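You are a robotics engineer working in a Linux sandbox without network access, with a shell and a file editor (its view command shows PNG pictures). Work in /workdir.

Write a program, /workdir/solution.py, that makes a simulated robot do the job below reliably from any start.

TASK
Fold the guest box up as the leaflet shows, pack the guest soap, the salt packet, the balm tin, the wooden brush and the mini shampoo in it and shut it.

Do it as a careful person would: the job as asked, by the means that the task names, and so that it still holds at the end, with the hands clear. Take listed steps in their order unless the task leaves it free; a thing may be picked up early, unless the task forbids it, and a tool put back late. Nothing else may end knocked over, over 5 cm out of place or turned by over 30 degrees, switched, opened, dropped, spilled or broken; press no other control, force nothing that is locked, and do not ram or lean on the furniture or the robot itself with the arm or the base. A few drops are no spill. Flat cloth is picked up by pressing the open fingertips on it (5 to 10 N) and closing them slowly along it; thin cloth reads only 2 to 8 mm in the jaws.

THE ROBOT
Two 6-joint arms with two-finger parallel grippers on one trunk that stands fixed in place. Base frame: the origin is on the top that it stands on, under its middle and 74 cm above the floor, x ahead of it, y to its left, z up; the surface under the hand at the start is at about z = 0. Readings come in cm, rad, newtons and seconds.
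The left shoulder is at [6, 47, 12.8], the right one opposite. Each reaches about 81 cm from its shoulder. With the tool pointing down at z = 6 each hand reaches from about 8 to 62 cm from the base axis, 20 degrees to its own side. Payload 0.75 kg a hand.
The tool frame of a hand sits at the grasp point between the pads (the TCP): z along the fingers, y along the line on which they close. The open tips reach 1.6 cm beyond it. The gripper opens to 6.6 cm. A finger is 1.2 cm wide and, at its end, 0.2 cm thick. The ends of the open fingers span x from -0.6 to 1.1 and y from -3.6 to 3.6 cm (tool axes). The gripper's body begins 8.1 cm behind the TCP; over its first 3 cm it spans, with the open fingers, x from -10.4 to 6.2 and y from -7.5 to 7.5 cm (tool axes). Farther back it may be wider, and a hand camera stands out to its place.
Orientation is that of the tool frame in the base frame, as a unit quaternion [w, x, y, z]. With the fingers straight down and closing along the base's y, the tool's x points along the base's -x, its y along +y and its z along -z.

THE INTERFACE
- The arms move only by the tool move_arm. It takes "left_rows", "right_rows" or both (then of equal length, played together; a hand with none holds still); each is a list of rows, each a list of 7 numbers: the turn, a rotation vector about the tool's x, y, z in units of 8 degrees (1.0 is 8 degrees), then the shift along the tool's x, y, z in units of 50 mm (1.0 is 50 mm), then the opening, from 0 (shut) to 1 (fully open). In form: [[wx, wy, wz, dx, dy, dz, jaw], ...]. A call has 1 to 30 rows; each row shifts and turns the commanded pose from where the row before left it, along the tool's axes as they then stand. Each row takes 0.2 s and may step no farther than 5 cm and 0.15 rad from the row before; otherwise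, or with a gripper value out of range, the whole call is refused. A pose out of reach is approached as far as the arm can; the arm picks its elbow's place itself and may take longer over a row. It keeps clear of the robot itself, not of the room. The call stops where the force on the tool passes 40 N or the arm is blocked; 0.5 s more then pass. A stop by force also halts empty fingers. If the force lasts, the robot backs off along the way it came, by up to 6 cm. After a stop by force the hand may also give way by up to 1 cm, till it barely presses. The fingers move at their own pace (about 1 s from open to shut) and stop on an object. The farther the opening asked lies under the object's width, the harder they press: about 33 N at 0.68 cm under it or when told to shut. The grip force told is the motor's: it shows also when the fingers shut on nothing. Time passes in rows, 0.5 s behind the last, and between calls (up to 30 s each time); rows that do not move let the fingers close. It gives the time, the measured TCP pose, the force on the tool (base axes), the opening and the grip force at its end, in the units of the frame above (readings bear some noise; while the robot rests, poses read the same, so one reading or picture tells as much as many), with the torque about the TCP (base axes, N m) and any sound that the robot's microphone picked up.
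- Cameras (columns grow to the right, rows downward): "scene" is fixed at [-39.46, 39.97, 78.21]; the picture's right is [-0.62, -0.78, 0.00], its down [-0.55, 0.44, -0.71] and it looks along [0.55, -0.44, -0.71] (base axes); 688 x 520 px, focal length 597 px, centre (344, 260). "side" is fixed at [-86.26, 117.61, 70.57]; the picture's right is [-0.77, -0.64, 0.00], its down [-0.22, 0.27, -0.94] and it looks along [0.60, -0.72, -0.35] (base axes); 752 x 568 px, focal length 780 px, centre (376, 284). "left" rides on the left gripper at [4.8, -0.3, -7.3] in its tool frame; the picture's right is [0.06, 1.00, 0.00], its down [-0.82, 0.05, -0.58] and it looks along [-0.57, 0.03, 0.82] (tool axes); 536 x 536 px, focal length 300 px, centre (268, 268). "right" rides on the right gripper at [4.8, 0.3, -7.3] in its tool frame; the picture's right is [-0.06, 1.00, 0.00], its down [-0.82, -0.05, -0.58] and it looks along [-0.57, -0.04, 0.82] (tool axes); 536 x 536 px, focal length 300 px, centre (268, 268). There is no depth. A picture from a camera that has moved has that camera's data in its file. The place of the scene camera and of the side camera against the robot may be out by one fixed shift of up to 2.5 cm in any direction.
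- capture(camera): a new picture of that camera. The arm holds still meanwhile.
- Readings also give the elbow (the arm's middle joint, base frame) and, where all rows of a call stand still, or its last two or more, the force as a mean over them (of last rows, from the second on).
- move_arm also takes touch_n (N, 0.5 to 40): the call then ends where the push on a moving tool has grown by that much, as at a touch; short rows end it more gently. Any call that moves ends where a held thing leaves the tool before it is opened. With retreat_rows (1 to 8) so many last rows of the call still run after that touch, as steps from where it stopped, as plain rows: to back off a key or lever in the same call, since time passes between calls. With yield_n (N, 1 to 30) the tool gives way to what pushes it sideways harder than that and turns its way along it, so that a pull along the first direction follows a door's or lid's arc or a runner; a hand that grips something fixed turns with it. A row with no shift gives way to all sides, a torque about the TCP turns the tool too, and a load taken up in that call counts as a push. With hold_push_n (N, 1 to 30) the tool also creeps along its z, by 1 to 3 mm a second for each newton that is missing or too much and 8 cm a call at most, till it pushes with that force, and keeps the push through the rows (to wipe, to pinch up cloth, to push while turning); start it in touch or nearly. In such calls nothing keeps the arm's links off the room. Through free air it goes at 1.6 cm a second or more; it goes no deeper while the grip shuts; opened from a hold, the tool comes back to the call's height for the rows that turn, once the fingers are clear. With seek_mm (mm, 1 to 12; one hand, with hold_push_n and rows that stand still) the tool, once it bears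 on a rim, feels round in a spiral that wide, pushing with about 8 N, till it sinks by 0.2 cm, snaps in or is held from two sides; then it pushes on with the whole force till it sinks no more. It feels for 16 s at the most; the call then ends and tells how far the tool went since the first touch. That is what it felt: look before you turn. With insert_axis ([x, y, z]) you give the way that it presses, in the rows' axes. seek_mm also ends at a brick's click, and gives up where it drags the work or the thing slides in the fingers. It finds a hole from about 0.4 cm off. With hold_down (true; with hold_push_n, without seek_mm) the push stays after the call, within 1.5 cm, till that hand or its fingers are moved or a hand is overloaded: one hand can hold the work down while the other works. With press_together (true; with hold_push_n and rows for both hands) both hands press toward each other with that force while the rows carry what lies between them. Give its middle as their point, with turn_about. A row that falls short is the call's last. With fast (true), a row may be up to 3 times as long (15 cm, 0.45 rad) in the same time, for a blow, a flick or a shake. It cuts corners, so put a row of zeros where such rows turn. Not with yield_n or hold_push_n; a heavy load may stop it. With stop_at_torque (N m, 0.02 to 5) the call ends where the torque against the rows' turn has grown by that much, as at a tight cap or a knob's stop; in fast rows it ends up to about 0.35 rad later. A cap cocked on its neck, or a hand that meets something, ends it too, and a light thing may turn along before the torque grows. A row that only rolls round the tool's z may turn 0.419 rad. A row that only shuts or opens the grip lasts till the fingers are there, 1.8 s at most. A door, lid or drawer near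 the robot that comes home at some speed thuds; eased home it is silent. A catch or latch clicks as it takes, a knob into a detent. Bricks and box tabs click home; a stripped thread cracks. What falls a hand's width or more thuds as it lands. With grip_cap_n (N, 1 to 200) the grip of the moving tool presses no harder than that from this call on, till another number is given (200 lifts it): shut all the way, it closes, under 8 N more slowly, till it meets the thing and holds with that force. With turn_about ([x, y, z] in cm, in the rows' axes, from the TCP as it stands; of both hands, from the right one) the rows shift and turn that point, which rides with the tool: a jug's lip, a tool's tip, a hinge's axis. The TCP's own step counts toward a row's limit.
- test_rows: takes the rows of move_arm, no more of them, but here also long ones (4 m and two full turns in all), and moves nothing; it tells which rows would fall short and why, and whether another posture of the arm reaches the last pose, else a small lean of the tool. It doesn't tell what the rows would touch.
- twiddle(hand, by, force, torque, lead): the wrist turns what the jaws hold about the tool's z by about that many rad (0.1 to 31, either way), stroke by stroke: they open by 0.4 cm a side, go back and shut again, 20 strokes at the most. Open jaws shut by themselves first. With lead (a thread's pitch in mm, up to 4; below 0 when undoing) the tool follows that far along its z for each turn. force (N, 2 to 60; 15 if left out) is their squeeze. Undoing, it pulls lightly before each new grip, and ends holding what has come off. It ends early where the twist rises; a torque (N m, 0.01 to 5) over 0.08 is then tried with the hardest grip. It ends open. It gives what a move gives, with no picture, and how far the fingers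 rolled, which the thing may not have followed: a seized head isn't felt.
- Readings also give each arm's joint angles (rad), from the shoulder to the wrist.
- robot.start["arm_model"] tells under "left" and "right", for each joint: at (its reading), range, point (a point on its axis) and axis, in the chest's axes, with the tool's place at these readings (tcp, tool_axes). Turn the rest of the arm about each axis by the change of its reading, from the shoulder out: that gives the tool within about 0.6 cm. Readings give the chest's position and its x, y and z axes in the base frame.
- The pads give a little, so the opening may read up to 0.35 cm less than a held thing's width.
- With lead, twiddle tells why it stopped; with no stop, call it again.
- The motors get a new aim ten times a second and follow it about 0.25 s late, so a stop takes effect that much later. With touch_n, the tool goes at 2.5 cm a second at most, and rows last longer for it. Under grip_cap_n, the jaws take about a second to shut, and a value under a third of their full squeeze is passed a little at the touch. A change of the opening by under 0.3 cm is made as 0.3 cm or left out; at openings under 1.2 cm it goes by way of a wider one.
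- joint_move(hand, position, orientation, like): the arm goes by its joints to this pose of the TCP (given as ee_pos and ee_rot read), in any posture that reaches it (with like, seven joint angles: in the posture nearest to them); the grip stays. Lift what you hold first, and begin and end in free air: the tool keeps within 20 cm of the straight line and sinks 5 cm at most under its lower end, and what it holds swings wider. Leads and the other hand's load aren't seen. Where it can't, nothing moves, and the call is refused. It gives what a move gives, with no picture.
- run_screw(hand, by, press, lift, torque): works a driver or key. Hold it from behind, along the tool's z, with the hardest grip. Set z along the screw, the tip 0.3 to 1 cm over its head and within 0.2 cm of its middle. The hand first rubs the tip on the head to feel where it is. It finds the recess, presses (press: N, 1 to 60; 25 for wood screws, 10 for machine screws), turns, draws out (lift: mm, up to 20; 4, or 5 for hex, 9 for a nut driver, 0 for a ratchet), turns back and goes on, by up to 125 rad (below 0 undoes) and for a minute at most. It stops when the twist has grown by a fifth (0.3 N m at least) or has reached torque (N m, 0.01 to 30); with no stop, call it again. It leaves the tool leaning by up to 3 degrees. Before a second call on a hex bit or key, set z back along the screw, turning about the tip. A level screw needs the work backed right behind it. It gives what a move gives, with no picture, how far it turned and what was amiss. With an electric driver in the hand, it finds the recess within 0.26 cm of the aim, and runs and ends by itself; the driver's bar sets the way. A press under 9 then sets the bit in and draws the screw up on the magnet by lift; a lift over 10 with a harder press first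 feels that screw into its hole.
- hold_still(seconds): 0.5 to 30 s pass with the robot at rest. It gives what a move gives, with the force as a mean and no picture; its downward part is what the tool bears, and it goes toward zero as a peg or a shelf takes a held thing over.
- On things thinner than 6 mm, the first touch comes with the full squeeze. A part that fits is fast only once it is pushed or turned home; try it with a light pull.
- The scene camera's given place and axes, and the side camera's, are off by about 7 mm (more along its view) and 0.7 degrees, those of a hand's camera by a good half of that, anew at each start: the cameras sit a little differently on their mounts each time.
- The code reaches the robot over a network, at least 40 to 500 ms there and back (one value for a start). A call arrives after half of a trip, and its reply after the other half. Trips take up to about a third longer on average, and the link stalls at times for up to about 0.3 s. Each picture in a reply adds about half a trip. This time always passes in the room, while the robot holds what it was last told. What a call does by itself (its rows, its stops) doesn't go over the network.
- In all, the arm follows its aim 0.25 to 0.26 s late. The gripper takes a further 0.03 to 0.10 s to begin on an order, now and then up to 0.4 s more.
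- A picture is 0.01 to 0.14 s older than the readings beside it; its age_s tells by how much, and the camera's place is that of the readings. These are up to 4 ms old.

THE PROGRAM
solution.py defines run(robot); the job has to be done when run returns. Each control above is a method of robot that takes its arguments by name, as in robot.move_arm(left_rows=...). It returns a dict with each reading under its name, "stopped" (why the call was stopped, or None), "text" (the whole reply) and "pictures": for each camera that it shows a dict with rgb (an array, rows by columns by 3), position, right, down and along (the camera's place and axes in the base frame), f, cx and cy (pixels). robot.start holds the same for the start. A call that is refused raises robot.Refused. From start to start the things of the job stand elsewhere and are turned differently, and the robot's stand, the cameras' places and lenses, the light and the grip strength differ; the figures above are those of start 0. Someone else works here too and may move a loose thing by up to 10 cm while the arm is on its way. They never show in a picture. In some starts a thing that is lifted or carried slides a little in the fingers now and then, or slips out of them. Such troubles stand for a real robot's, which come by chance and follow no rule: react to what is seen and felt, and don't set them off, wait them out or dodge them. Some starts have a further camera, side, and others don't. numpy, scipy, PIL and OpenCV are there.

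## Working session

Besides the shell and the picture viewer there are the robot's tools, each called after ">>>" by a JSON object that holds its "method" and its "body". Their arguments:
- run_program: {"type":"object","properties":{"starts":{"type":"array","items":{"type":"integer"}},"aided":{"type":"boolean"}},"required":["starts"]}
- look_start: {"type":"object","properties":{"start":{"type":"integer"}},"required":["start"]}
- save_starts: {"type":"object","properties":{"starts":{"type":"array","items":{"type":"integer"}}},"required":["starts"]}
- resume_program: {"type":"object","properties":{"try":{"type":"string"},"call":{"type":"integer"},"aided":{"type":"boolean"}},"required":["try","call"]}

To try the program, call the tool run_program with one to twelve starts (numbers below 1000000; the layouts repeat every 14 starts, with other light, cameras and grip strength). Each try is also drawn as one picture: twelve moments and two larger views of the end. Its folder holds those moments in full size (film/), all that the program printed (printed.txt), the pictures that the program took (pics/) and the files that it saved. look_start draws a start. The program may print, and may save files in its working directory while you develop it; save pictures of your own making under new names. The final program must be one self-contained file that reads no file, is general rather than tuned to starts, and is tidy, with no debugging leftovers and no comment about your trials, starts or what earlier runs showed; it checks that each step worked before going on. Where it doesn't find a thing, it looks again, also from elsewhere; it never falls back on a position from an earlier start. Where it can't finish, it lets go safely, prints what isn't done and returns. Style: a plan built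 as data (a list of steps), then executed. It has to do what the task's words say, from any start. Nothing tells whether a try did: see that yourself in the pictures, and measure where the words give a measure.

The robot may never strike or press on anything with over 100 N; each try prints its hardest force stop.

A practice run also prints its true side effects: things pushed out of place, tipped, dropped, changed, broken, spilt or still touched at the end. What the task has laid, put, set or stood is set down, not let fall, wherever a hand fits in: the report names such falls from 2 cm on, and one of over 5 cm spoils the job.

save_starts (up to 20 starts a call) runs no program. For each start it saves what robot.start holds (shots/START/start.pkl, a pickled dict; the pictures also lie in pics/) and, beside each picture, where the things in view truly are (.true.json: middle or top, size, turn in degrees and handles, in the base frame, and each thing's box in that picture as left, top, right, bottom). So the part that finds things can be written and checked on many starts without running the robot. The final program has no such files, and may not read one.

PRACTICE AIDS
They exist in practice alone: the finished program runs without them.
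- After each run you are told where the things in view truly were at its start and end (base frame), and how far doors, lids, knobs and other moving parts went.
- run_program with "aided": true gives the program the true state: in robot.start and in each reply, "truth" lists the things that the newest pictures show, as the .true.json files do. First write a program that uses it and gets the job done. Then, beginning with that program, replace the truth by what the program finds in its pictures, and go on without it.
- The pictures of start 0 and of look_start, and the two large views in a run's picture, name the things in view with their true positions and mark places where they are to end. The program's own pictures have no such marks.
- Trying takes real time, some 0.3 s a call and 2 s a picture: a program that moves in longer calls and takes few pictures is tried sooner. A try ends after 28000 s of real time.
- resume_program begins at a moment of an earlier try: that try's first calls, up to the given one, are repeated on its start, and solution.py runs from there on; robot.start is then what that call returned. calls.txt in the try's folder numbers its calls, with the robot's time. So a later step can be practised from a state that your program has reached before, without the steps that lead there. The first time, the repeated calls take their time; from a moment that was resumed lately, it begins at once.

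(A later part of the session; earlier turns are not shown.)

>>> {"method": "run_program", "body": {"starts": [54,55,56,57,58,59,60,61,63,65,66,67], "aided": true}}

```text
start 54: the program ran to its end; ended at 934 s after 333 calls; force stops 0; side effects: none; picture: runs/126_start54/film.png
truly, at the start (base frame, cm): guest box middle [4.4, -18.3, 0.2], turned 7.0 degrees; guest soap middle [16.9, -59.0, 1.1], turned 53.0 degrees; guest box inside top [4.3, -18.1, 0.3], turned 7.0 degrees; salt packet middle [52.0, 22.9, 1.1], turned -16.0 degrees; balm tin middle [31.6, -42.5, 1.0], turned -71.0 degrees; wooden brush middle [8.0, 21.6, 1.1], turned -8.0 degrees; mini shampoo middle [20.2, 26.7, 1.1], turned -1.0 degrees; guest box leaflet middle [43.2, -8.6, 13.3], turned -90.0 degrees; guest box right back ear middle [15.1, -5.1, 0.2], turned to 0.0 degrees (shut 90.0, open 0.0); guest box right lid wing middle [12.7, 6.4, 0.2], turned to 0.0 degrees (shut 90.0, open 0.0); guest box right side middle [16.6, -16.8, 0.2], turned to 0.0 degrees (shut 90.0, open 0.0); bath salts jar middle [50.0, -54.0, 5.5], turned -90.0 degrees; guest box back wall middle [2.9, -6.6, 0.2], turned to -0.0 degrees (shut 90.0, open 0.0); bubble bath bottle middle [51.0, -64.0, 11.5], turned -104.0 degrees; guest box lid middle [1.5, 4.6, 0.2], turned to 0.0 degrees (shut 90.0, open 0.0); guest box right front ear middle [18.0, -28.5, 0.2], turned to -0.0 degrees (shut 90.0, open 0.0)
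truly, at the end (base frame, cm): guest box middle [12.9, -15.2, 0.2], turned 90.0 degrees; guest soap middle [16.0, -19.1, 1.4], turned 90.0 degrees; guest box inside top [12.8, -15.2, 0.3], turned 90.0 degrees; salt packet middle [52.0, 22.9, 1.1], turned -16.0 degrees; wooden brush middle [8.0, 22.8, 1.1], turned 5.0 degrees; mini shampoo middle [20.2, 26.7, 1.1], turned -1.0 degrees; guest box wall top middle [21.8, -15.2, 5.5], turned to 86.6 degrees (shut 90.0, open 0.0); guest box inner wall middle [21.4, -15.2, 2.9], turned to 92.6 degrees (shut 90.0, open 0.0); guest box left front ear middle [21.8, -21.9, 2.8], turned to 89.6 degrees (shut 90.0, open 0.0); guest box left side middle [12.9, -24.8, 2.8], turned to 89.6 degrees (shut 90.0, open 0.0); guest box front wall middle [22.1, -15.2, 2.8], turned to 89.5 degrees (shut 90.0, open 0.0); guest box right front ear middle [21.8, -8.4, 2.8], turned to 89.6 degrees (shut 90.0, open 0.0); guest box left back ear middle [4.1, -21.9, 2.8], turned to 89.7 degrees (shut 90.0, open 0.0); guest box right side middle [12.9, -5.5, 2.8], turned to 89.8 degrees (shut 90.0, open 0.0); guest box right back ear middle [4.1, -8.4, 2.8], turned to 90.5 degrees (shut 90.0, open 0.0); guest box back wall middle [1.1, -15.2, 0.2], turned to 0.0 degrees (shut 90.0, open 0.0)
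truly, parts that move: guest box right back ear turns from 90 (shut) to 0 (open) degrees: 0 at the start, -37.1 to 154.5 on the way, 90.5 at the end; guest box right lid wing turns from 90 (shut) to 0 (open) degrees: 0 at the start, 0 to 158.9 on the way, 91.2 at the end; guest box right side turns from 90 (shut) to 0 (open) degrees: 0 at the start, 0 to 150.6 on the way, 89.8 at the end; guest box back wall turns from 90 (shut) to 0 (open) degrees: -0 at the start, -1.7 to 1.2 on the way, 0 at the end; guest box lid turns from 90 (shut) to 0 (open) degrees: 0 at the start, -2.3 to 1.5 on the way, -0 at the end; guest box right front ear turns from 90 (shut) to 0 (open) degrees: -0 at the start, -36.8 to 150.9 on the way, 89.6 at the end; guest box inner wall turns from 90 (shut) to 0 (open) degrees: -0 at the start, -0 to 110.7 on the way, 92.6 at the end; guest box wall top turns from 90 (shut) to 0 (open) degrees: -0 at the start, -0 to 97.6 on the way, 86.6 at the end

start 55: the program ran to its end; ended at 971 s after 327 calls; force stops 0; side effects: none; picture: runs/126_start55/film.png
truly, at the start (base frame, cm): guest box middle [11.5, -15.9, 0.2], turned -5.0 degrees; guest soap middle [26.2, -47.3, 1.1], turned 149.0 degrees; guest box inside top [11.5, -15.8, 0.3], turned -5.0 degrees; salt packet middle [38.6, 24.6, 1.1], turned -53.0 degrees; balm tin middle [35.8, -53.8, 1.0], turned 41.0 degrees; wooden brush middle [6.3, 22.9, 1.1], turned 28.0 degrees; mini shampoo middle [20.1, 26.9, 1.1], turned 29.0 degrees; guest box leaflet middle [40.8, -14.0, 13.3], turned -88.0 degrees; guest box right lid wing middle [25.0, 6.4, 0.2], turned to 0.0 degrees (shut 90.0, open 0.0); guest box right back ear middle [24.9, -5.4, 0.2], turned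 to 0.0 degrees (shut 90.0, open 0.0); guest box right front ear middle [22.6, -28.8, 0.2], turned to -0.0 degrees (shut 90.0, open 0.0); guest box lid middle [13.7, 7.1, 0.2], turned to 0.0 degrees (shut 90.0, open 0.0); guest box right side middle [23.7, -17.1, 0.2], turned to 0.0 degrees (shut 90.0, open 0.0); guest box back wall middle [12.6, -4.2, 0.2], turned to -0.0 degrees (shut 90.0, open 0.0); guest box lid flap middle [14.7, 17.9, 0.2], turned to 0.0 degrees (shut 90.0, open 0.0); guest box front wall middle [10.3, -27.7, 0.2], turned to -0.0 degrees (shut 90.0, open 0.0)
truly, at the end (base frame, cm): guest box middle [13.1, -15.1, 0.2], turned 89.0 degrees; guest soap middle [16.0, -19.1, 1.4], turned -91.0 degrees; guest box inside top [13.0, -15.1, 0.3], turned 89.0 degrees; salt packet middle [38.6, 24.6, 1.1], turned -53.0 degrees; balm tin middle [35.8, -53.8, 1.0], turned 41.0 degrees; wooden brush middle [6.3, 22.9, 1.1], turned 28.0 degrees; mini shampoo middle [20.1, 26.9, 1.1], turned 29.0 degrees; guest box wall top middle [22.0, -15.3, 5.5], turned to 86.6 degrees (shut 90.0, open 0.0); guest box inner wall middle [21.6, -15.3, 2.9], turned to 92.6 degrees (shut 90.0, open 0.0); guest box left front ear middle [21.8, -22.1, 2.9], turned to 89.6 degrees (shut 90.0, open 0.0); guest box left side middle [12.9, -24.8, 2.8], turned to 89.1 degrees (shut 90.0, open 0.0); guest box front wall middle [22.3, -15.3, 2.8], turned to 89.5 degrees (shut 90.0, open 0.0); guest box right front ear middle [22.1, -8.6, 2.8], turned to 89.6 degrees (shut 90.0, open 0.0); guest box left back ear middle [4.1, -21.6, 2.9], turned to 89.6 degrees (shut 90.0, open 0.0); guest box right side middle [13.4, -5.5, 2.8], turned to 90.1 degrees (shut 90.0, open 0.0); guest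 box right back ear middle [4.5, -8.2, 2.8], turned to 89.6 degrees (shut 90.0, open 0.0)
truly, parts that move: guest box right lid wing turns from 90 (shut) to 0 (open) degrees: 0 at the start, 0 to 156.2 on the way, 90.4 at the end; guest box right back ear turns from 90 (shut) to 0 (open) degrees: 0 at the start, -38.9 to 152.8 on the way, 89.6 at the end; guest box right front ear turns from 90 (shut) to 0 (open) degrees: -0 at the start, -38.6 to 150.4 on the way, 89.6 at the end; guest box lid turns from 90 (shut) to 0 (open) degrees: 0 at the start, -2.2 to 0.7 on the way, -0 at the end; guest box right side turns from 90 (shut) to 0 (open) degrees: 0 at the start, 0 to 151 on the way, 90.1 at the end; guest box back wall turns from 90 (shut) to 0 (open) degrees: -0 at the start, -2 to 0.4 on the way, 0 at the end; guest box lid flap turns from 90 (shut) to 0 (open) degrees: 0 at the start, 0 to 134.3 on the way, 78.7 at the end; guest box front wall turns from 90 (shut) to 0 (open) degrees: -0 at the start, -0 to 90.8 on the way, 89.5 at the end
fold the lid's left wing and its flap: the right arm was stopped
fold the lid's left wing and its flap: the right arm was stopped

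start 56: the simulator could not run this start; take another

start 57: the program ran to its end; ended at 873 s after 294 calls; force stops 0; side effects: none; picture: runs/126_start57/film.png
truly, at the start (base frame, cm): guest box middle [18.8, -30.7, 0.2], turned 170.0 degrees; guest soap middle [33.1, -52.6, 1.1], turned 125.0 degrees; guest box inside top [18.8, -30.9, 0.3], turned 170.0 degrees; salt packet middle [14.8, 25.1, 1.1], turned 39.0 degrees; balm tin middle [47.2, -42.8, 1.0], turned 15.0 degrees; wooden brush middle [24.3, 2.1, 1.1], turned -104.0 degrees; mini shampoo middle [20.7, 12.3, 1.1], turned -44.0 degrees; pocket tissue pack middle [54.0, 37.0, 5.3], turned -98.0 degrees; guest box left back ear middle [28.9, -44.4, 0.2], turned to 0.0 degrees (shut 90.0, open 0.0); bath salts jar middle [55.0, -54.0, 5.5], turned -90.0 degrees; guest box left side middle [30.9, -32.8, 0.2], turned to 0.0 degrees (shut 90.0, open 0.0); guest box left lid wing middle [25.9, -55.8, 0.2], turned to 0.0 degrees (shut 90.0, open 0.0); bubble bath bottle middle [56.0, -64.0, 11.5], turned -104.0 degrees; guest box back wall middle [16.8, -42.3, 0.2], turned to -0.0 degrees (shut 90.0, open 0.0); guest box lid middle [14.8, -53.5, 0.2], turned to 0.0 degrees (shut 90.0, open 0.0); guest box left front ear middle [32.9, -21.2, 0.2], turned to -0.0 degrees (shut 90.0, open 0.0)
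truly, at the end (base frame, cm): guest box middle [11.5, -14.9, 0.2], turned 91.0 degrees; guest soap middle [14.9, -19.1, 1.4], turned -89.0 degrees; guest box inside top [11.4, -14.9, 0.3], turned 91.0 degrees; salt packet middle [14.8, 25.1, 1.1], turned 39.0 degrees; balm tin middle [47.2, -42.8, 1.0], turned 15.0 degrees; wooden brush middle [24.3, 2.1, 1.1], turned -104.0 degrees; mini shampoo middle [21.8, 12.7, 1.1], turned -63.0 degrees; guest box wall top middle [20.4, -14.7, 5.5], turned to 85.8 degrees (shut 90.0, open 0.0); guest box inner wall middle [20.0, -14.7, 2.9], turned to 93.4 degrees (shut 90.0, open 0.0); guest box left front ear middle [20.5, -21.5, 2.9], turned to 89.6 degrees (shut 90.0, open 0.0); guest box left side middle [11.7, -24.6, 2.8], turned to 89.1 degrees (shut 90.0, open 0.0); guest box front wall middle [20.7, -14.7, 2.8], turned to 89.5 degrees (shut 90.0, open 0.0); guest box right front ear middle [20.2, -7.9, 2.9], turned to 89.6 degrees (shut 90.0, open 0.0); guest box left back ear middle [2.9, -21.8, 2.9], turned to 90.2 degrees (shut 90.0, open 0.0); guest box right side middle [11.3, -5.2, 2.8], turned to 89.1 degrees (shut 90.0, open 0.0); guest box back wall middle [-0.3, -15.1, 0.2], turned to 0.0 degrees (shut 90.0, open 0.0)
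truly, parts that move: guest box left back ear turns from 90 (shut) to 0 (open) degrees: 0 at the start, -33.6 to 154.1 on the way, 90.2 at the end; guest box left side turns from 90 (shut) to 0 (open) degrees: 0 at the start, 0 to 149.9 on the way, 89.1 at the end; guest box left lid wing turns from 90 (shut) to 0 (open) degrees: 0 at the start, 0 to 157.6 on the way, 91.8 at the end; guest box back wall turns from 90 (shut) to 0 (open) degrees: -0 at the start, -3.3 to 2.1 on the way, 0 at the end; guest box lid turns from 90 (shut) to 0 (open) degrees: 0 at the start, -5.8 to 0.6 on the way, -0 at the end; guest box left front ear turns from 90 (shut) to 0 (open) degrees: -0 at the start, -33.2 to 150.8 on the way, 89.6 at the end; guest box lid flap turns from 90 (shut) to 0 (open) degrees: 0 at the start, 0 to 134.3 on the way, 78.7 at the end; guest box right side turns from 90 (shut) to 0 (open) degrees: 0 at the start, 0 to 149.9 on the way, 89.1 at the end

start 58: the program ran to its end; ended at 915 s after 307 calls; force stops 0; side effects: none; picture: runs/126_start58/film.png
truly, at the start (base frame, cm): guest box middle [10.4, -22.3, 0.2], turned 37.0 degrees; guest soap middle [36.4, -51.0, 1.1], turned 17.0 degrees; guest box inside top [10.3, -22.1, 0.3], turned 37.0 degrees; salt packet middle [29.4, 37.9, 1.1], turned -19.0 degrees; balm tin middle [21.6, -50.4, 1.0], turned 171.0 degrees; wooden brush middle [8.1, 33.4, 1.1], turned -156.0 degrees; mini shampoo middle [7.3, 18.3, 1.1], turned -63.0 degrees; pocket tissue pack middle [54.0, 37.0, 5.3], turned -98.0 degrees; guest box inner wall middle [21.1, -36.5, 0.2], turned to -0.0 degrees (shut 90.0, open 0.0); guest box right front ear middle [27.3, -24.3, 0.2], turned to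 -0.0 degrees (shut 90.0, open 0.0); guest box wall top middle [19.3, -34.1, 0.2], turned to -0.0 degrees (shut 90.0, open 0.0); guest box front wall middle [17.5, -31.7, 0.2], turned to -0.0 degrees (shut 90.0, open 0.0); bath salts jar middle [55.0, -54.0, 5.5], turned -90.0 degrees; guest box right side middle [20.2, -14.9, 0.2], turned to 0.0 degrees (shut 90.0, open 0.0); guest box left front ear middle [7.6, -39.1, 0.2], turned to -0.0 degrees (shut 90.0, open 0.0); bubble bath bottle middle [56.0, -64.0, 11.5], turned -104.0 degrees
truly, at the end (base frame, cm): guest box middle [12.3, -14.6, 0.2], turned 91.0 degrees; guest soap middle [15.5, -18.5, 1.4], turned 92.0 degrees; guest box inside top [12.2, -14.7, 0.3], turned 91.0 degrees; salt packet middle [29.4, 37.9, 1.1], turned -19.0 degrees; balm tin middle [21.6, -50.4, 1.0], turned 171.0 degrees; wooden brush middle [8.1, 33.4, 1.1], turned -156.0 degrees; mini shampoo middle [11.9, 22.8, 1.1], turned -32.0 degrees; guest box wall top middle [21.2, -14.5, 5.5], turned to 85.2 degrees (shut 90.0, open 0.0); guest box left front ear middle [21.3, -21.2, 2.9], turned to 89.6 degrees (shut 90.0, open 0.0); guest box inner wall middle [20.8, -14.5, 2.9], turned to 94.0 degrees (shut 90.0, open 0.0); guest box left side middle [12.5, -24.3, 2.8], turned to 89.0 degrees (shut 90.0, open 0.0); guest box front wall middle [21.5, -14.5, 2.8], turned to 89.5 degrees (shut 90.0, open 0.0); guest box right front ear middle [21.0, -7.7, 2.8], turned to 89.6 degrees (shut 90.0, open 0.0); guest box left back ear middle [3.7, -21.6, 2.9], turned to 90.6 degrees (shut 90.0, open 0.0); guest box right side middle [12.1, -5.0, 2.8], turned to 89.4 degrees (shut 90.0, open 0.0); guest box right back ear middle [3.4, -8.1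, 2.8], turned to 90.2 degrees (shut 90.0, open 0.0)
truly, parts that move: guest box inner wall turns from 90 (shut) to 0 (open) degrees: -0 at the start, -0 to 111 on the way, 94 at the end; guest box right front ear turns from 90 (shut) to 0 (open) degrees: -0 at the start, -33.4 to 150.6 on the way, 89.6 at the end; guest box wall top turns from 90 (shut) to 0 (open) degrees: -0 at the start, -0 to 97.8 on the way, 85.2 at the end; guest box front wall turns from 90 (shut) to 0 (open) degrees: -0 at the start, -0 to 90.5 on the way, 89.5 at the end; guest box right side turns from 90 (shut) to 0 (open) degrees: 0 at the start, 0 to 149.8 on the way, 89.4 at the end; guest box left front ear turns from 90 (shut) to 0 (open) degrees: -0 at the start, -27.8 to 149.8 on the way, 89.6 at the end; guest box left side turns from 90 (shut) to 0 (open) degrees: 0 at the start, 0 to 148.3 on the way, 89 at the end; guest box back wall turns from 90 (shut) to 0 (open) degrees: -0 at the start, -1.5 to 0.2 on the way, 0 at the end

start 59: the program ran to its end; ended at 907 s after 309 calls; force stops 0; side effects: none; picture: runs/126_start59/film.png
truly, at the start (base frame, cm): guest box middle [13.0, -17.2, 0.2], turned 10.0 degrees; guest soap middle [29.5, -39.2, 1.1], turned -18.0 degrees; guest box inside top [13.0, -17.0, 0.3], turned 10.0 degrees; salt packet middle [21.0, 25.8, 1.1], turned -44.0 degrees; balm tin middle [28.0, -47.7, 1.0], turned -97.0 degrees; wooden brush middle [9.6, 29.0, 1.1], turned -165.0 degrees; mini shampoo middle [20.7, 35.8, 1.1], turned -94.0 degrees; guest box leaflet middle [42.9, -9.6, 13.3], turned -96.0 degrees; guest box right back ear middle [23.1, -3.4, 0.2], turned to 0.0 degrees (shut 90.0, open 0.0);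 guest box right front ear middle [27.2, -26.6, 0.2], turned to -0.0 degrees (shut 90.0, open 0.0); guest box right lid wing middle [20.0, 7.9, 0.2], turned to 0.0 degrees (shut 90.0, open 0.0); guest box right side middle [25.1, -15.0, 0.2], turned to 0.0 degrees (shut 90.0, open 0.0); guest box back wall middle [10.9, -5.5, 0.2], turned to -0.0 degrees (shut 90.0, open 0.0); guest box lid middle [8.9, 5.6, 0.2], turned to 0.0 degrees (shut 90.0, open 0.0); guest box wall top middle [15.6, -31.7, 0.2], turned to -0.0 degrees (shut 90.0, open 0.0); guest box front wall middle [15.1, -28.8, 0.2], turned to -0.0 degrees (shut 90.0, open 0.0)
truly, at the end (base frame, cm): guest box middle [13.1, -14.5, 0.2], turned 91.0 degrees; guest soap middle [16.3, -18.8, 1.4], turned 90.0 degrees; guest box inside top [13.0, -14.5, 0.3], turned 91.0 degrees; salt packet middle [21.0, 25.8, 1.1], turned -44.0 degrees; balm tin middle [28.0, -47.7, 1.0], turned -97.0 degrees; wooden brush middle [9.6, 29.0, 1.1], turned -165.0 degrees; mini shampoo middle [20.7, 35.8, 1.1], turned -94.0 degrees; guest box wall top middle [22.0, -14.4, 5.5], turned to 85.8 degrees (shut 90.0, open 0.0); guest box left front ear middle [22.0, -21.2, 2.9], turned to 89.6 degrees (shut 90.0, open 0.0); guest box inner wall middle [21.6, -14.4, 2.9], turned to 93.4 degrees (shut 90.0, open 0.0); guest box left side middle [13.2, -24.2, 2.8], turned to 89.1 degrees (shut 90.0, open 0.0); guest box front wall middle [22.3, -14.4, 2.8], turned to 89.5 degrees (shut 90.0, open 0.0); guest box right front ear middle [21.9, -7.7, 2.8], turned to 89.6 degrees (shut 90.0, open 0.0); guest box left back ear middle [4.4, -21.4, 2.9], turned to 90.1 degrees (shut 90.0, open 0.0); guest box right side middle [13.0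, -4.9, 2.8], turned to 89.5 degrees (shut 90.0, open 0.0); guest box right back ear middle [4.2, -7.9, 2.8], turned to 90.0 degrees (shut 90.0, open 0.0)
truly, parts that move: guest box right back ear turns from 90 (shut) to 0 (open) degrees: 0 at the start, -33.8 to 153.7 on the way, 90 at the end; guest box right front ear turns from 90 (shut) to 0 (open) degrees: -0 at the start, -33.4 to 150.5 on the way, 89.6 at the end; guest box right lid wing turns from 90 (shut) to 0 (open) degrees: 0 at the start, 0 to 157.9 on the way, 90.7 at the end; guest box right side turns from 90 (shut) to 0 (open) degrees: 0 at the start, 0 to 149.7 on the way, 89.5 at the end; guest box back wall turns from 90 (shut) to 0 (open) degrees: -0 at the start, -1.8 to 0.3 on the way, 0 at the end; guest box lid turns from 90 (shut) to 0 (open) degrees: 0 at the start, -2.9 to 1.1 on the way, -0 at the end; guest box wall top turns from 90 (shut) to 0 (open) degrees: -0 at the start, -0 to 97.9 on the way, 85.8 at the end; guest box front wall turns from 90 (shut) to 0 (open) degrees: -0 at the start, -0 to 90.5 on the way, 89.5 at the end

start 60: the program ran to its end; ended at 837 s after 286 calls; force stops 0; side effects: none; picture: runs/126_start60/film.png
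truly, at the start (base frame, cm): guest box middle [8.0, -21.7, 0.2], turned 10.0 degrees; guest soap middle [28.4, -49.2, 1.1], turned 11.0 degrees; salt packet middle [53.1, 20.9, 1.1], turned -86.0 degrees; balm tin middle [41.5, -51.1, 1.0], turned -32.0 degrees; wooden brush middle [12.7, 21.6, 1.1], turned 126.0 degrees; mini shampoo middle [32.8, 18.1, 1.1], turned 170.0 degrees; pocket tissue pack middle [54.0, 37.0, 5.3], turned -98.0 degrees; guest box right front ear middle [22.2, -31.0, 0.2], turned to -0.0 degrees (shut 90.0, open 0.0); guest box leaflet middle [40.3, -11.9, 13.3], turned -87.0 degrees; bath salts jar middle [55.0, -54.0, 5.5], turned -90.0 degrees; guest box right side middle [20.1, -19.5, 0.2], turned to 0.0 degrees (shut 90.0, open 0.0); guest box inner wall middle [11.2, -39.2, 0.2], turned to -0.0 degrees (shut 90.0, open 0.0); guest box wall top middle [10.6, -36.3, 0.2], turned to -0.0 degrees (shut 90.0, open 0.0); bubble bath bottle middle [56.0, -64.0, 11.5], turned -104.0 degrees; guest box front wall middle [10.1, -33.3, 0.2], turned to -0.0 degrees (shut 90.0, open 0.0); colour catcher box middle [56.0, 83.0, 7.5], turned -100.0 degrees
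truly, at the end (base frame, cm): guest box middle [12.8, -15.2, 0.2], turned 90.0 degrees; guest soap middle [16.0, -19.2, 1.4], turned 91.0 degrees; guest box inside top [12.6, -15.2, 0.3], turned 90.0 degrees; salt packet middle [53.1, 20.9, 1.1], turned -86.0 degrees; balm tin middle [41.5, -51.1, 1.0], turned -32.0 degrees; wooden brush middle [12.7, 21.6, 1.1], turned 126.0 degrees; mini shampoo middle [32.8, 18.1, 1.1], turned 170.0 degrees; guest box wall top middle [21.6, -15.1, 5.5], turned to 87.6 degrees (shut 90.0, open 0.0); guest box left front ear middle [21.7, -21.9, 2.8], turned to 89.6 degrees (shut 90.0, open 0.0); guest box inner wall middle [21.2, -15.1, 2.9], turned to 91.6 degrees (shut 90.0, open 0.0); guest box left side middle [12.8, -24.9, 2.8], turned to 89.1 degrees (shut 90.0, open 0.0); guest box front wall middle [22.0, -15.1, 2.8], turned to 89.5 degrees (shut 90.0, open 0.0); guest box right front ear middle [21.6, -8.4, 2.8], turned to 89.6 degrees (shut 90.0, open 0.0); guest box left back ear middle [4.0, -22.0, 2.8], turned to 89.9 degrees (shut 90.0, open 0.0); guest box right side middle [12.7, -5.5, 2.8], turned to 89.6 degrees (shut 90.0, open 0.0); guest box right back ear middle [3.9, -8.5, 2.8], turned to 89.8 degrees (shut 90.0, open 0.0)
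truly, parts that move: guest box right front ear turns from 90 (shut) to 0 (open) degrees: -0 at the start, -35.9 to 151 on the way, 89.6 at the end; guest box right side turns from 90 (shut) to 0 (open) degrees: 0 at the start, 0 to 150.6 on the way, 89.6 at the end; guest box inner wall turns from 90 (shut) to 0 (open) degrees: -0 at the start, -0 to 109.7 on the way, 91.6 at the end; guest box wall top turns from 90 (shut) to 0 (open) degrees: -0 at the start, -0 to 98.2 on the way, 87.6 at the end; guest box front wall turns from 90 (shut) to 0 (open) degrees: -0 at the start, -0 to 90.8 on the way, 89.5 at the end; guest box left front ear turns from 90 (shut) to 0 (open) degrees: -0 at the start, -28.3 to 151.1 on the way, 89.6 at the end; guest box left side turns from 90 (shut) to 0 (open) degrees: 0 at the start, 0 to 148.5 on the way, 89.1 at the end; guest box back wall turns from 90 (shut) to 0 (open) degrees: -0 at the start, -2.2 to 1 on the way, 0.3 at the end

start 61: the program ran to its end; ended at 985 s after 293 calls; force stops 0; side effects: none; picture: runs/126_start61/film.png
truly, at the start (base frame, cm): guest box middle [6.8, -19.9, 0.2], turned 14.0 degrees; guest soap middle [27.7, -55.0, 1.1], turned 61.0 degrees; guest box inside top [6.7, -19.7, 0.3], turned 14.0 degrees; salt packet middle [14.6, 19.5, 1.1], turned -40.0 degrees; balm tin middle [19.8, -44.6, 1.0], turned 18.0 degrees; wooden brush middle [37.0, 6.2, 1.1], turned 43.0 degrees; mini shampoo middle [31.3, 27.0, 1.1], turned -160.0 degrees; pocket tissue pack middle [54.0, 37.0, 5.3], turned -98.0 degrees; guest box leaflet middle [48.5, -20.8, 13.3], turned -88.0 degrees; guest box right front ear middle [21.6, -28.3, 0.2], turned to -0.0 degrees (shut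 90.0, open 0.0); guest box inner wall middle [11.1, -37.1, 0.2], turned to -0.0 degrees (shut 90.0, open 0.0); guest box wall top middle [10.4, -34.3, 0.2], turned to -0.0 degrees (shut 90.0, open 0.0); guest box front wall middle [9.7, -31.4, 0.2], turned to -0.0 degrees (shut 90.0, open 0.0); guest box right side middle [18.7, -16.9, 0.2], turned to 0.0 degrees (shut 90.0, open 0.0); bath salts jar middle [55.0, -54.0, 5.5], turned -90.0 degrees; bubble bath bottle middle [56.0, -64.0, 11.5], turned -104.0 degrees
truly, at the end (base frame, cm): guest box middle [11.8, -15.7, 0.2], turned 90.0 degrees; guest soap middle [15.0, -19.6, 1.4], turned 90.0 degrees; guest box inside top [11.6, -15.7, 0.3], turned 90.0 degrees; salt packet middle [15.2, 20.4, 1.1], turned -37.0 degrees; balm tin middle [19.8, -44.6, 1.0], turned 18.0 degrees; wooden brush middle [37.0, 6.2, 1.1], turned 43.0 degrees; mini shampoo middle [31.3, 27.0, 1.1], turned -160.0 degrees; guest box wall top middle [20.6, -15.7, 5.5], turned to 86.0 degrees (shut 90.0, open 0.0); guest box inner wall middle [20.3, -15.7, 2.9], turned to 93.2 degrees (shut 90.0, open 0.0); guest box left front ear middle [20.7, -22.5, 2.9], turned to 89.6 degrees (shut 90.0, open 0.0); guest box front wall middle [21.0, -15.7, 2.8], turned to 89.5 degrees (shut 90.0, open 0.0); guest box left side middle [11.8, -25.4, 2.8], turned to 89.1 degrees (shut 90.0, open 0.0); guest box right front ear middle [20.6, -8.9, 2.8], turned to 89.6 degrees (shut 90.0, open 0.0); guest box left back ear middle [3.0, -22.5, 2.9], turned to 90.9 degrees (shut 90.0, open 0.0); guest box right side middle [11.8, -6.0, 2.8], turned to 89.1 degrees (shut 90.0, open 0.0); guest box right back ear middle [2.9, -9.0, 2.8], turned to 89.7 degrees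 (shut 90.0, open 0.0)
truly, parts that move: guest box right front ear turns from 90 (shut) to 0 (open) degrees: -0 at the start, -31.9 to 150.2 on the way, 89.6 at the end; guest box inner wall turns from 90 (shut) to 0 (open) degrees: -0 at the start, -0 to 111.1 on the way, 93.2 at the end; guest box wall top turns from 90 (shut) to 0 (open) degrees: -0 at the start, -0 to 98.3 on the way, 86 at the end; guest box front wall turns from 90 (shut) to 0 (open) degrees: -0 at the start, -0 to 90.7 on the way, 89.5 at the end; guest box right side turns from 90 (shut) to 0 (open) degrees: 0 at the start, 0 to 149.5 on the way, 89.1 at the end; guest box left front ear turns from 90 (shut) to 0 (open) degrees: -0 at the start, -28.6 to 150 on the way, 89.6 at the end; guest box left side turns from 90 (shut) to 0 (open) degrees: 0 at the start, 0 to 148.6 on the way, 89.1 at the end; guest box back wall turns from 90 (shut) to 0 (open) degrees: -0 at the start, -2.6 to 0.6 on the way, 0 at the end

start 63: the program ran to its end; ended at 876 s after 285 calls; force stops 0; side effects: none; picture: runs/126_start63/film.png
truly, at the start (base frame, cm): guest box middle [7.2, -19.6, 0.2], turned 5.0 degrees; guest soap middle [43.3, -38.6, 1.1], turned 79.0 degrees; guest box inside top [7.2, -19.4, 0.3], turned 5.0 degrees; salt packet middle [24.2, 30.7, 1.1], turned 14.0 degrees; balm tin middle [28.7, -36.0, 1.0], turned 167.0 degrees; wooden brush middle [1.7, 25.2, 1.1], turned -95.0 degrees; mini shampoo middle [15.8, 29.6, 1.1], turned 83.0 degrees; guest box leaflet middle [46.2, -1.3, 13.3], turned -82.0 degrees; guest box right back ear middle [18.4, -6.8, 0.2], turned to 0.0 degrees (shut 90.0, open 0.0); guest box right lid wing middle [16.3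, 4.8, 0.2], turned to 0.0 degrees (shut 90.0, open 0.0); guest box right side middle [19.5, -18.5, 0.2], turned to 0.0 degrees (shut 90.0, open 0.0); guest box right front ear middle [20.5, -30.2, 0.2], turned to -0.0 degrees (shut 90.0, open 0.0); guest box lid middle [5.1, 3.4, 0.2], turned to 0.0 degrees (shut 90.0, open 0.0); guest box back wall middle [6.1, -7.8, 0.2], turned to -0.0 degrees (shut 90.0, open 0.0); guest box lid flap middle [4.1, 14.2, 0.2], turned to 0.0 degrees (shut 90.0, open 0.0); guest box front wall middle [8.3, -31.4, 0.2], turned to -0.0 degrees (shut 90.0, open 0.0)
truly, at the end (base frame, cm): guest box middle [13.5, -15.4, 0.2], turned 89.0 degrees; guest soap middle [16.5, -19.5, 1.4], turned 89.0 degrees; guest box inside top [13.4, -15.4, 0.3], turned 89.0 degrees; salt packet middle [24.2, 30.7, 1.1], turned 14.0 degrees; balm tin middle [28.7, -36.0, 1.0], turned 167.0 degrees; wooden brush middle [1.7, 25.2, 1.1], turned -95.0 degrees; mini shampoo middle [15.8, 29.6, 1.1], turned 83.0 degrees; guest box wall top middle [22.4, -15.7, 5.5], turned to 86.0 degrees (shut 90.0, open 0.0); guest box inner wall middle [22.0, -15.6, 2.9], turned to 93.2 degrees (shut 90.0, open 0.0); guest box left front ear middle [22.2, -22.4, 2.9], turned to 89.6 degrees (shut 90.0, open 0.0); guest box left side middle [13.3, -25.1, 2.8], turned to 89.1 degrees (shut 90.0, open 0.0); guest box front wall middle [22.7, -15.7, 2.8], turned to 89.5 degrees (shut 90.0, open 0.0); guest box right front ear middle [22.5, -8.9, 2.8], turned to 89.6 degrees (shut 90.0, open 0.0); guest box left back ear middle [4.6, -22.0, 2.9], turned to 90.5 degrees (shut 90.0, open 0.0); guest box right side middle [13.8, -5.8, 2.8], turned to 89.1 degrees (shut 90.0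, open 0.0); guest box right back ear middle [4.8, -8.5, 2.8], turned to 89.2 degrees (shut 90.0, open 0.0)
truly, parts that move: guest box right back ear turns from 90 (shut) to 0 (open) degrees: 0 at the start, -31.5 to 152.2 on the way, 89.2 at the end; guest box right lid wing turns from 90 (shut) to 0 (open) degrees: 0 at the start, 0 to 156.8 on the way, 91.3 at the end; guest box right side turns from 90 (shut) to 0 (open) degrees: 0 at the start, 0 to 149.3 on the way, 89.1 at the end; guest box right front ear turns from 90 (shut) to 0 (open) degrees: -0 at the start, -31.1 to 150.8 on the way, 89.6 at the end; guest box lid turns from 90 (shut) to 0 (open) degrees: 0 at the start, -4.1 to 1.8 on the way, -0 at the end; guest box back wall turns from 90 (shut) to 0 (open) degrees: -0 at the start, -2.3 to 0.4 on the way, -0 at the end; guest box lid flap turns from 90 (shut) to 0 (open) degrees: 0 at the start, -0.1 to 129.2 on the way, 75.6 at the end; guest box front wall turns from 90 (shut) to 0 (open) degrees: -0 at the start, -0 to 90.5 on the way, 89.5 at the end

start 65: the program ran to its end; ended at 988 s after 349 calls; force stops 0; side effects: guest soap was let fall 2 cm into its place; picture: runs/126_start65/film.png
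truly, at the start (base frame, cm): guest box middle [8.6, -19.5, 0.2], turned 7.0 degrees; guest soap middle [45.6, -41.8, 1.1], turned 110.0 degrees; guest box inside top [8.5, -19.3, 0.3], turned 7.0 degrees; salt packet middle [35.2, 17.0, 1.1], turned -168.0 degrees; balm tin middle [28.5, -47.0, 1.0], turned 154.0 degrees; wooden brush middle [3.5, 31.1, 1.1], turned 7.0 degrees; mini shampoo middle [25.3, 15.0, 1.1], turned 79.0 degrees; pocket tissue pack middle [54.0, 37.0, 5.3], turned -98.0 degrees; guest box right front ear middle [22.2, -29.7, 0.2], turned to -0.0 degrees (shut 90.0, open 0.0); guest box leaflet middle [43.6, -11.8, 13.3], turned -84.0 degrees; guest box right side middle [20.8, -18.0, 0.2], turned to 0.0 degrees (shut 90.0, open 0.0); guest box wall top middle [10.3, -34.2, 0.2], turned to -0.0 degrees (shut 90.0, open 0.0); guest box front wall middle [10.0, -31.2, 0.2], turned to -0.0 degrees (shut 90.0, open 0.0); guest box inner wall middle [10.7, -37.1, 0.2], turned to -0.0 degrees (shut 90.0, open 0.0); guest box right back ear middle [19.4, -6.3, 0.2], turned to 0.0 degrees (shut 90.0, open 0.0)
truly, at the end (base frame, cm): guest box middle [13.0, -15.1, 0.2], turned 88.0 degrees; guest soap middle [45.1, -42.1, 1.1], turned 110.0 degrees; guest box inside top [12.8, -15.1, 0.3], turned 88.0 degrees; salt packet middle [35.2, 17.0, 1.1], turned -168.0 degrees; balm tin middle [28.5, -47.0, 1.0], turned 154.0 degrees; wooden brush middle [3.5, 31.1, 1.1], turned 7.0 degrees; mini shampoo middle [25.3, 15.0, 1.1], turned 79.0 degrees; guest box wall top middle [21.8, -15.4, 5.5], turned to 87.0 degrees (shut 90.0, open 0.0); guest box inner wall middle [21.4, -15.4, 2.9], turned to 92.3 degrees (shut 90.0, open 0.0); guest box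 left front ear middle [21.6, -22.2, 2.8], turned to 89.6 degrees (shut 90.0, open 0.0); guest box front wall middle [22.2, -15.4, 2.8], turned to 89.5 degrees (shut 90.0, open 0.0); guest box left side middle [12.6, -24.8, 2.8], turned to 89.4 degrees (shut 90.0, open 0.0); guest box right front ear middle [22.0, -8.7, 2.8], turned to 89.6 degrees (shut 90.0, open 0.0); guest box left back ear middle [4.0, -21.6, 2.8], turned to 90.4 degrees (shut 90.0, open 0.0); guest box right side middle [13.3, -5.4, 2.8], turned to 89.1 degrees (shut 90.0, open 0.0); guest box right back ear middle [4.4, -8.1, 2.8], turned to 90.5 degrees (shut 90.0, open 0.0)
truly, parts that move: guest box right front ear turns from 90 (shut) to 0 (open) degrees: -0 at the start, -29.9 to 151.2 on the way, 89.6 at the end; guest box right side turns from 90 (shut) to 0 (open) degrees: 0 at the start, 0 to 148.9 on the way, 89.1 at the end; guest box wall top turns from 90 (shut) to 0 (open) degrees: -0 at the start, -0 to 97.9 on the way, 87 at the end; guest box front wall turns from 90 (shut) to 0 (open) degrees: -0 at the start, -0 to 90.5 on the way, 89.5 at the end; guest box inner wall turns from 90 (shut) to 0 (open) degrees: -0 at the start, -0 to 109.8 on the way, 92.3 at the end; guest box right back ear turns from 90 (shut) to 0 (open) degrees: 0 at the start, -30.4 to 154.4 on the way, 90.5 at the end; guest box lid flap turns from 90 (shut) to 0 (open) degrees: 0 at the start, 0 to 134.5 on the way, 78.7 at the end; guest box left front ear turns from 90 (shut) to 0 (open) degrees: -0 at the start, -33.1 to 149.8 on the way, 89.6 at the end
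roll the front wall over the ears and lock it: the right hand missed the card

start 66: the program ran to its end; ended at 948 s after 321 calls; force stops 1, the hardest at 40 N; side effects: none; picture: runs/126_start66/film.png
truly, at the start (base frame, cm): guest box middle [5.6, -17.5, 0.2], turned -6.0 degrees; guest soap middle [30.7, -55.2, 1.1], turned -41.0 degrees; guest box inside top [5.6, -17.3, 0.3], turned -6.0 degrees; salt packet middle [25.9, 19.2, 1.1], turned -172.0 degrees; balm tin middle [31.1, -42.0, 1.0], turned -118.0 degrees; wooden brush middle [12.1, 26.1, 1.1], turned 28.0 degrees; mini shampoo middle [32.6, 28.1, 1.1], turned 141.0 degrees; pocket tissue pack middle [54.0, 37.0, 5.3], turned -98.0 degrees; bath salts jar middle [55.0, -54.0, 5.5], turned -90.0 degrees; bubble bath bottle middle [56.0, -64.0, 11.5], turned -104.0 degrees; guest box leaflet middle [39.3, -14.6, 13.3], turned -81.0 degrees; guest box right front ear middle [16.6, -30.5, 0.2], turned to -0.0 degrees (shut 90.0, open 0.0); colour catcher box middle [56.0, 83.0, 7.5], turned -100.0 degrees; guest box right side middle [17.8, -18.8, 0.2], turned to 0.0 degrees (shut 90.0, open 0.0)
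truly, at the end (base frame, cm): guest box middle [12.7, -15.7, 0.2], turned 89.0 degrees; guest soap middle [15.8, -19.7, 1.4], turned 90.0 degrees; guest box inside top [12.5, -15.6, 0.3], turned 89.0 degrees; salt packet middle [25.9, 19.2, 1.1], turned -172.0 degrees; balm tin middle [31.1, -42.0, 1.0], turned -118.0 degrees; wooden brush middle [12.1, 26.1, 1.1], turned 28.0 degrees; mini shampoo middle [32.6, 28.1, 1.1], turned 141.0 degrees; guest box wall top middle [21.5, -15.8, 5.5], turned to 85.5 degrees (shut 90.0, open 0.0); guest box left front ear middle [21.4, -22.5, 2.9], turned to 89.6 degrees (shut 90.0, open 0.0); guest box inner wall middle [21.1, -15.8, 2.9], turned to 93.7 degrees (shut 90.0, open 0.0); guest box left side middle [12.5, -25.3, 2.8], turned to 89.0 degrees (shut 90.0, open 0.0); guest box front wall middle [21.8, -15.8, 2.8], turned to 89.5 degrees (shut 90.0, open 0.0); guest box right front ear middle [21.6, -9.0, 2.9], turned to 89.6 degrees (shut 90.0, open 0.0); guest box left back ear middle [3.7, -22.3, 2.9], turned to 89.3 degrees (shut 90.0, open 0.0); guest box right side middle [12.8, -6.0, 2.8], turned to 89.0 degrees (shut 90.0, open 0.0); guest box right back ear middle [4.0, -8.8, 2.9], turned to 90.5 degrees (shut 90.0, open 0.0)
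truly, parts that move: guest box right front ear turns from 90 (shut) to 0 (open) degrees: -0 at the start, -29 to 150.8 on the way, 89.6 at the end; guest box right side turns from 90 (shut) to 0 (open) degrees: 0 at the start, 0 to 148.7 on the way, 89 at the end; guest box lid flap turns from 90 (shut) to 0 (open) degrees: 0 at the start, -0.1 to 129.5 on the way, 75.8 at the end; guest box front wall turns from 90 (shut) to 0 (open) degrees: -0 at the start, -0 to 90.5 on the way, 89.5 at the end; guest box wall top turns from 90 (shut) to 0 (open) degrees: -0 at the start, -0 to 97.7 on the way, 85.5 at the end; guest box inner wall turns from 90 (shut) to 0 (open) degrees: -0 at the start, -0 to 110.6 on the way, 93.7 at the end; guest box back wall turns from 90 (shut) to 0 (open) degrees: -0 at the start, -1 to 0.2 on the way, 0 at the end; guest box left side turns from 90 (shut) to 0 (open) degrees: 0 at the start, 0 to 146.7 on the way, 89 at the end

start 67: the program ran to its end; ended at 918 s after 305 calls; force stops 0; side effects: none; picture: runs/126_start67/film.png
truly, at the start (base frame, cm): guest box middle [5.6, -18.9, 0.2], turned -25.0 degrees; guest soap middle [42.2, -35.2, 1.1], turned -104.0 degrees; guest box inside top [5.7, -18.7, 0.3], turned -25.0 degrees; salt packet middle [14.6, 26.1, 1.1], turned -5.0 degrees; balm tin middle [27.4, -44.6, 1.0], turned 50.0 degrees; wooden brush middle [1.8, 30.5, 1.1], turned -98.0 degrees; mini shampoo middle [39.2, 26.7, 1.1], turned 140.0 degrees; guest box right lid wing middle [25.9, -2.5, 0.2], turned to 0.0 degrees (shut 90.0, open 0.0); guest box leaflet middle [47.9, -3.1, 13.3], turned -92.0 degrees; guest box lid middle [15.5, 2.0, 0.2], turned to 0.0 degrees (shut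 90.0, open 0.0); guest box lid flap middle [20.2, 11.8, 0.2], turned to 0.0 degrees (shut 90.0, open 0.0); guest box right back ear middle [21.8, -13.5, 0.2], turned to 0.0 degrees (shut 90.0, open 0.0); guest box back wall middle [10.7, -8.2, 0.2], turned to -0.0 degrees (shut 90.0, open 0.0); guest box right side middle [16.8, -24.1, 0.2], turned to 0.0 degrees (shut 90.0, open 0.0); guest box left lid wing middle [5.5, 7.2, 0.2], turned to 0.0 degrees (shut 90.0, open 0.0); guest box right front ear middle [11.7, -34.8, 0.2], turned to -0.0 degrees (shut 90.0, open 0.0)
truly, at the end (base frame, cm): guest box middle [11.7, -15.3, 0.2], turned 89.0 degrees; guest soap middle [14.7, -19.4, 1.4], turned 90.0 degrees; guest box inside top [11.5, -15.3, 0.3], turned 89.0 degrees; salt packet middle [14.6, 26.1, 1.1], turned -5.0 degrees; balm tin middle [27.4, -44.6, 1.0], turned 50.0 degrees; wooden brush middle [1.8, 30.5, 1.1], turned -98.0 degrees; mini shampoo middle [39.2, 26.7, 1.1], turned 140.0 degrees; guest box wall top middle [20.5, -15.4, 5.5], turned to 87.0 degrees (shut 90.0, open 0.0); guest box inner wall middle [20.1, -15.4, 2.9], turned to 92.2 degrees (shut 90.0, open 0.0); guest box left front ear middle [20.4, -22.1, 2.8], turned to 89.6 degrees (shut 90.0, open 0.0); guest box left side middle [11.6, -25.0, 2.8], turned to 89.1 degrees (shut 90.0, open 0.0); guest box front wall middle [20.9, -15.4, 2.8], turned to 89.5 degrees (shut 90.0, open 0.0); guest box right front ear middle [20.6, -8.7, 2.8], turned to 89.6 degrees (shut 90.0, open 0.0); guest box left back ear middle [2.8, -22.0, 2.8], turned to 89.7 degrees (shut 90.0, open 0.0); guest box right side middle [11.8, -5.6, 2.8], turned to 89.7 degrees (shut 90.0, open 0.0); guest box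 right back ear middle [2.9, -8.5, 2.8], turned to 89.9 degrees (shut 90.0, open 0.0)
truly, parts that move: guest box right lid wing turns from 90 (shut) to 0 (open) degrees: 0 at the start, 0 to 163.1 on the way, 93.9 at the end; guest box lid turns from 90 (shut) to 0 (open) degrees: 0 at the start, -3.7 to 0.8 on the way, -0.4 at the end; guest box lid flap turns from 90 (shut) to 0 (open) degrees: 0 at the start, -0.1 to 134.2 on the way, 78.5 at the end; guest box right back ear turns from 90 (shut) to 0 (open) degrees: 0 at the start, -35.9 to 153.3 on the way, 89.9 at the end; guest box back wall turns from 90 (shut) to 0 (open) degrees: -0 at the start, -2.5 to 0.7 on the way, -0.4 at the end; guest box right side turns from 90 (shut) to 0 (open) degrees: 0 at the start, 0 to 150.3 on the way, 89.7 at the end; guest box left lid wing turns from 90 (shut) to 0 (open) degrees: 0 at the start, 0 to 162.3 on the way, 93.7 at the end; guest box right front ear turns from 90 (shut) to 0 (open) degrees: -0 at the start, -35.5 to 150.6 on the way, 89.6 at the end
```

```bash
cd /workdir; tail -4 runs/126_start54/log.txt | cut -c1-200; grep -E ">>|!!" runs/126_start55/log.txt runs/126_start65/log.txt runs/126_start66/log.txt -h | grep -v heard | cut -c1-260;  for d in runs/126_*; do echo "${d: -2}: $(grep -E '^(7|8|16|17|23|26) ' $d/log.txt | sed -E 's/ (square_up|hold_base|raise_fron).*\| [-0-9.]+ [-0-9.]+ [-0-9.]+//; s/[RL][BF]E=[-0-9]+//g; s/ +/ /g' | tr '\n' ';')"; done
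```

```text
    r=f(job,*a,**k); log('   ',name,f'#{job.arms.robot.n}',note(job,r,*a)); return r
                                                           ~~~~^^^^^^^^^^
TypeError: <lambda>() takes 7 positional arguments but 8 were given

   !! #260 ["right hand out of reach, approached as far as the arm can: row 4 (row 4: the arm would meet the robot's body; short by 0.9 cm and 0.052 rad)"]
  >> fold the lid's left wing and its flap: the right arm was stopped #260 | 12.9 -15.3 90.3 
   !! #274 ["right hand out of reach, approached as far as the arm can: row 4 (row 4: the arm would meet the robot's body; short by 0.3 cm and 0.017 rad)"]
  >> fold the lid's left wing and its flap: the right arm was stopped #274 | 12.9 -15.3 90.3 
  >> roll the front wall over the ears and lock it: the right hand missed the card #211 | 15.5 -15.3 18.3 
   !! #345 ['stopped in row 4 (right hand): the held thing left the tool; the commanded pose is now the measured one']
   !! #90 ['stopped in row 9 (right hand): the force on the tool passed its limit at 40 N (the readings are from after the stop); the commanded pose is now the measured one']
   !! #212 ['stopped in row 15 (right hand): the held thing left the tool; the commanded pose is now the measured one']
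54: 7 #123 RS=89;8 #139 LS=89;16 #193 ;17 #210 FW=44 IW=6 WT=1;23 #258 RW=91;26 #280 LW=92;
55: 7 #123 RS=89;8 #131 LS=87;16 #186 ;17 #203 IW=4 WT=1;23 #252 RW=90;26 #302 LW=95;
57: 7 #108 RS=88;8 #116 LS=88;16 #171 ;17 #188 IW=4 WT=4;23 #241 RW=94;26 #263 LW=92;
58: 7 #112 RS=89;8 #120 LS=87;16 #179 ;17 #197 IW=5 WT=18;23 #254 RW=95;26 #276 LW=93;
59: 7 #126 RS=89;8 #134 LS=87;16 #189 ;17 #207 IW=6 WT=17;23 #256 RW=91;26 #278 LW=94;
60: 7 #110 RS=89;8 #118 LS=87;16 #173 ;17 #190 IW=2 WT=3;23 #239 RW=92;26 #261 LW=94;
61: 7 #110 LS=78 RS=88;8 #118 LS=88;16 #174 ;17 #191 IW=6 WT=1;23 #240 RW=92;26 #262 LW=97;
63: 7 #109 RS=88;8 #117 LS=88;16 #175 ;17 #191 IW=3 WT=19;23 #238 RW=92;26 #260 LW=91;
65: 7 #127 RS=88;8 #143 LS=89;16 #199 ;16 #231 ;17 #249 IW=4 WT=24;23 #297 RW=95;26 #319 LW=92;
66: 7 #123 RS=88;8 #131 LS=87;16 #191 ;17 #208 IW=4 WT=20;23 #268 RW=94;26 #290 LW=93;
67: 7 #119 RS=89;8 #127 LS=88;16 #183 ;17 #199 IW=6 WT=6;23 #250 RW=94;26 #272 LW=94;
```

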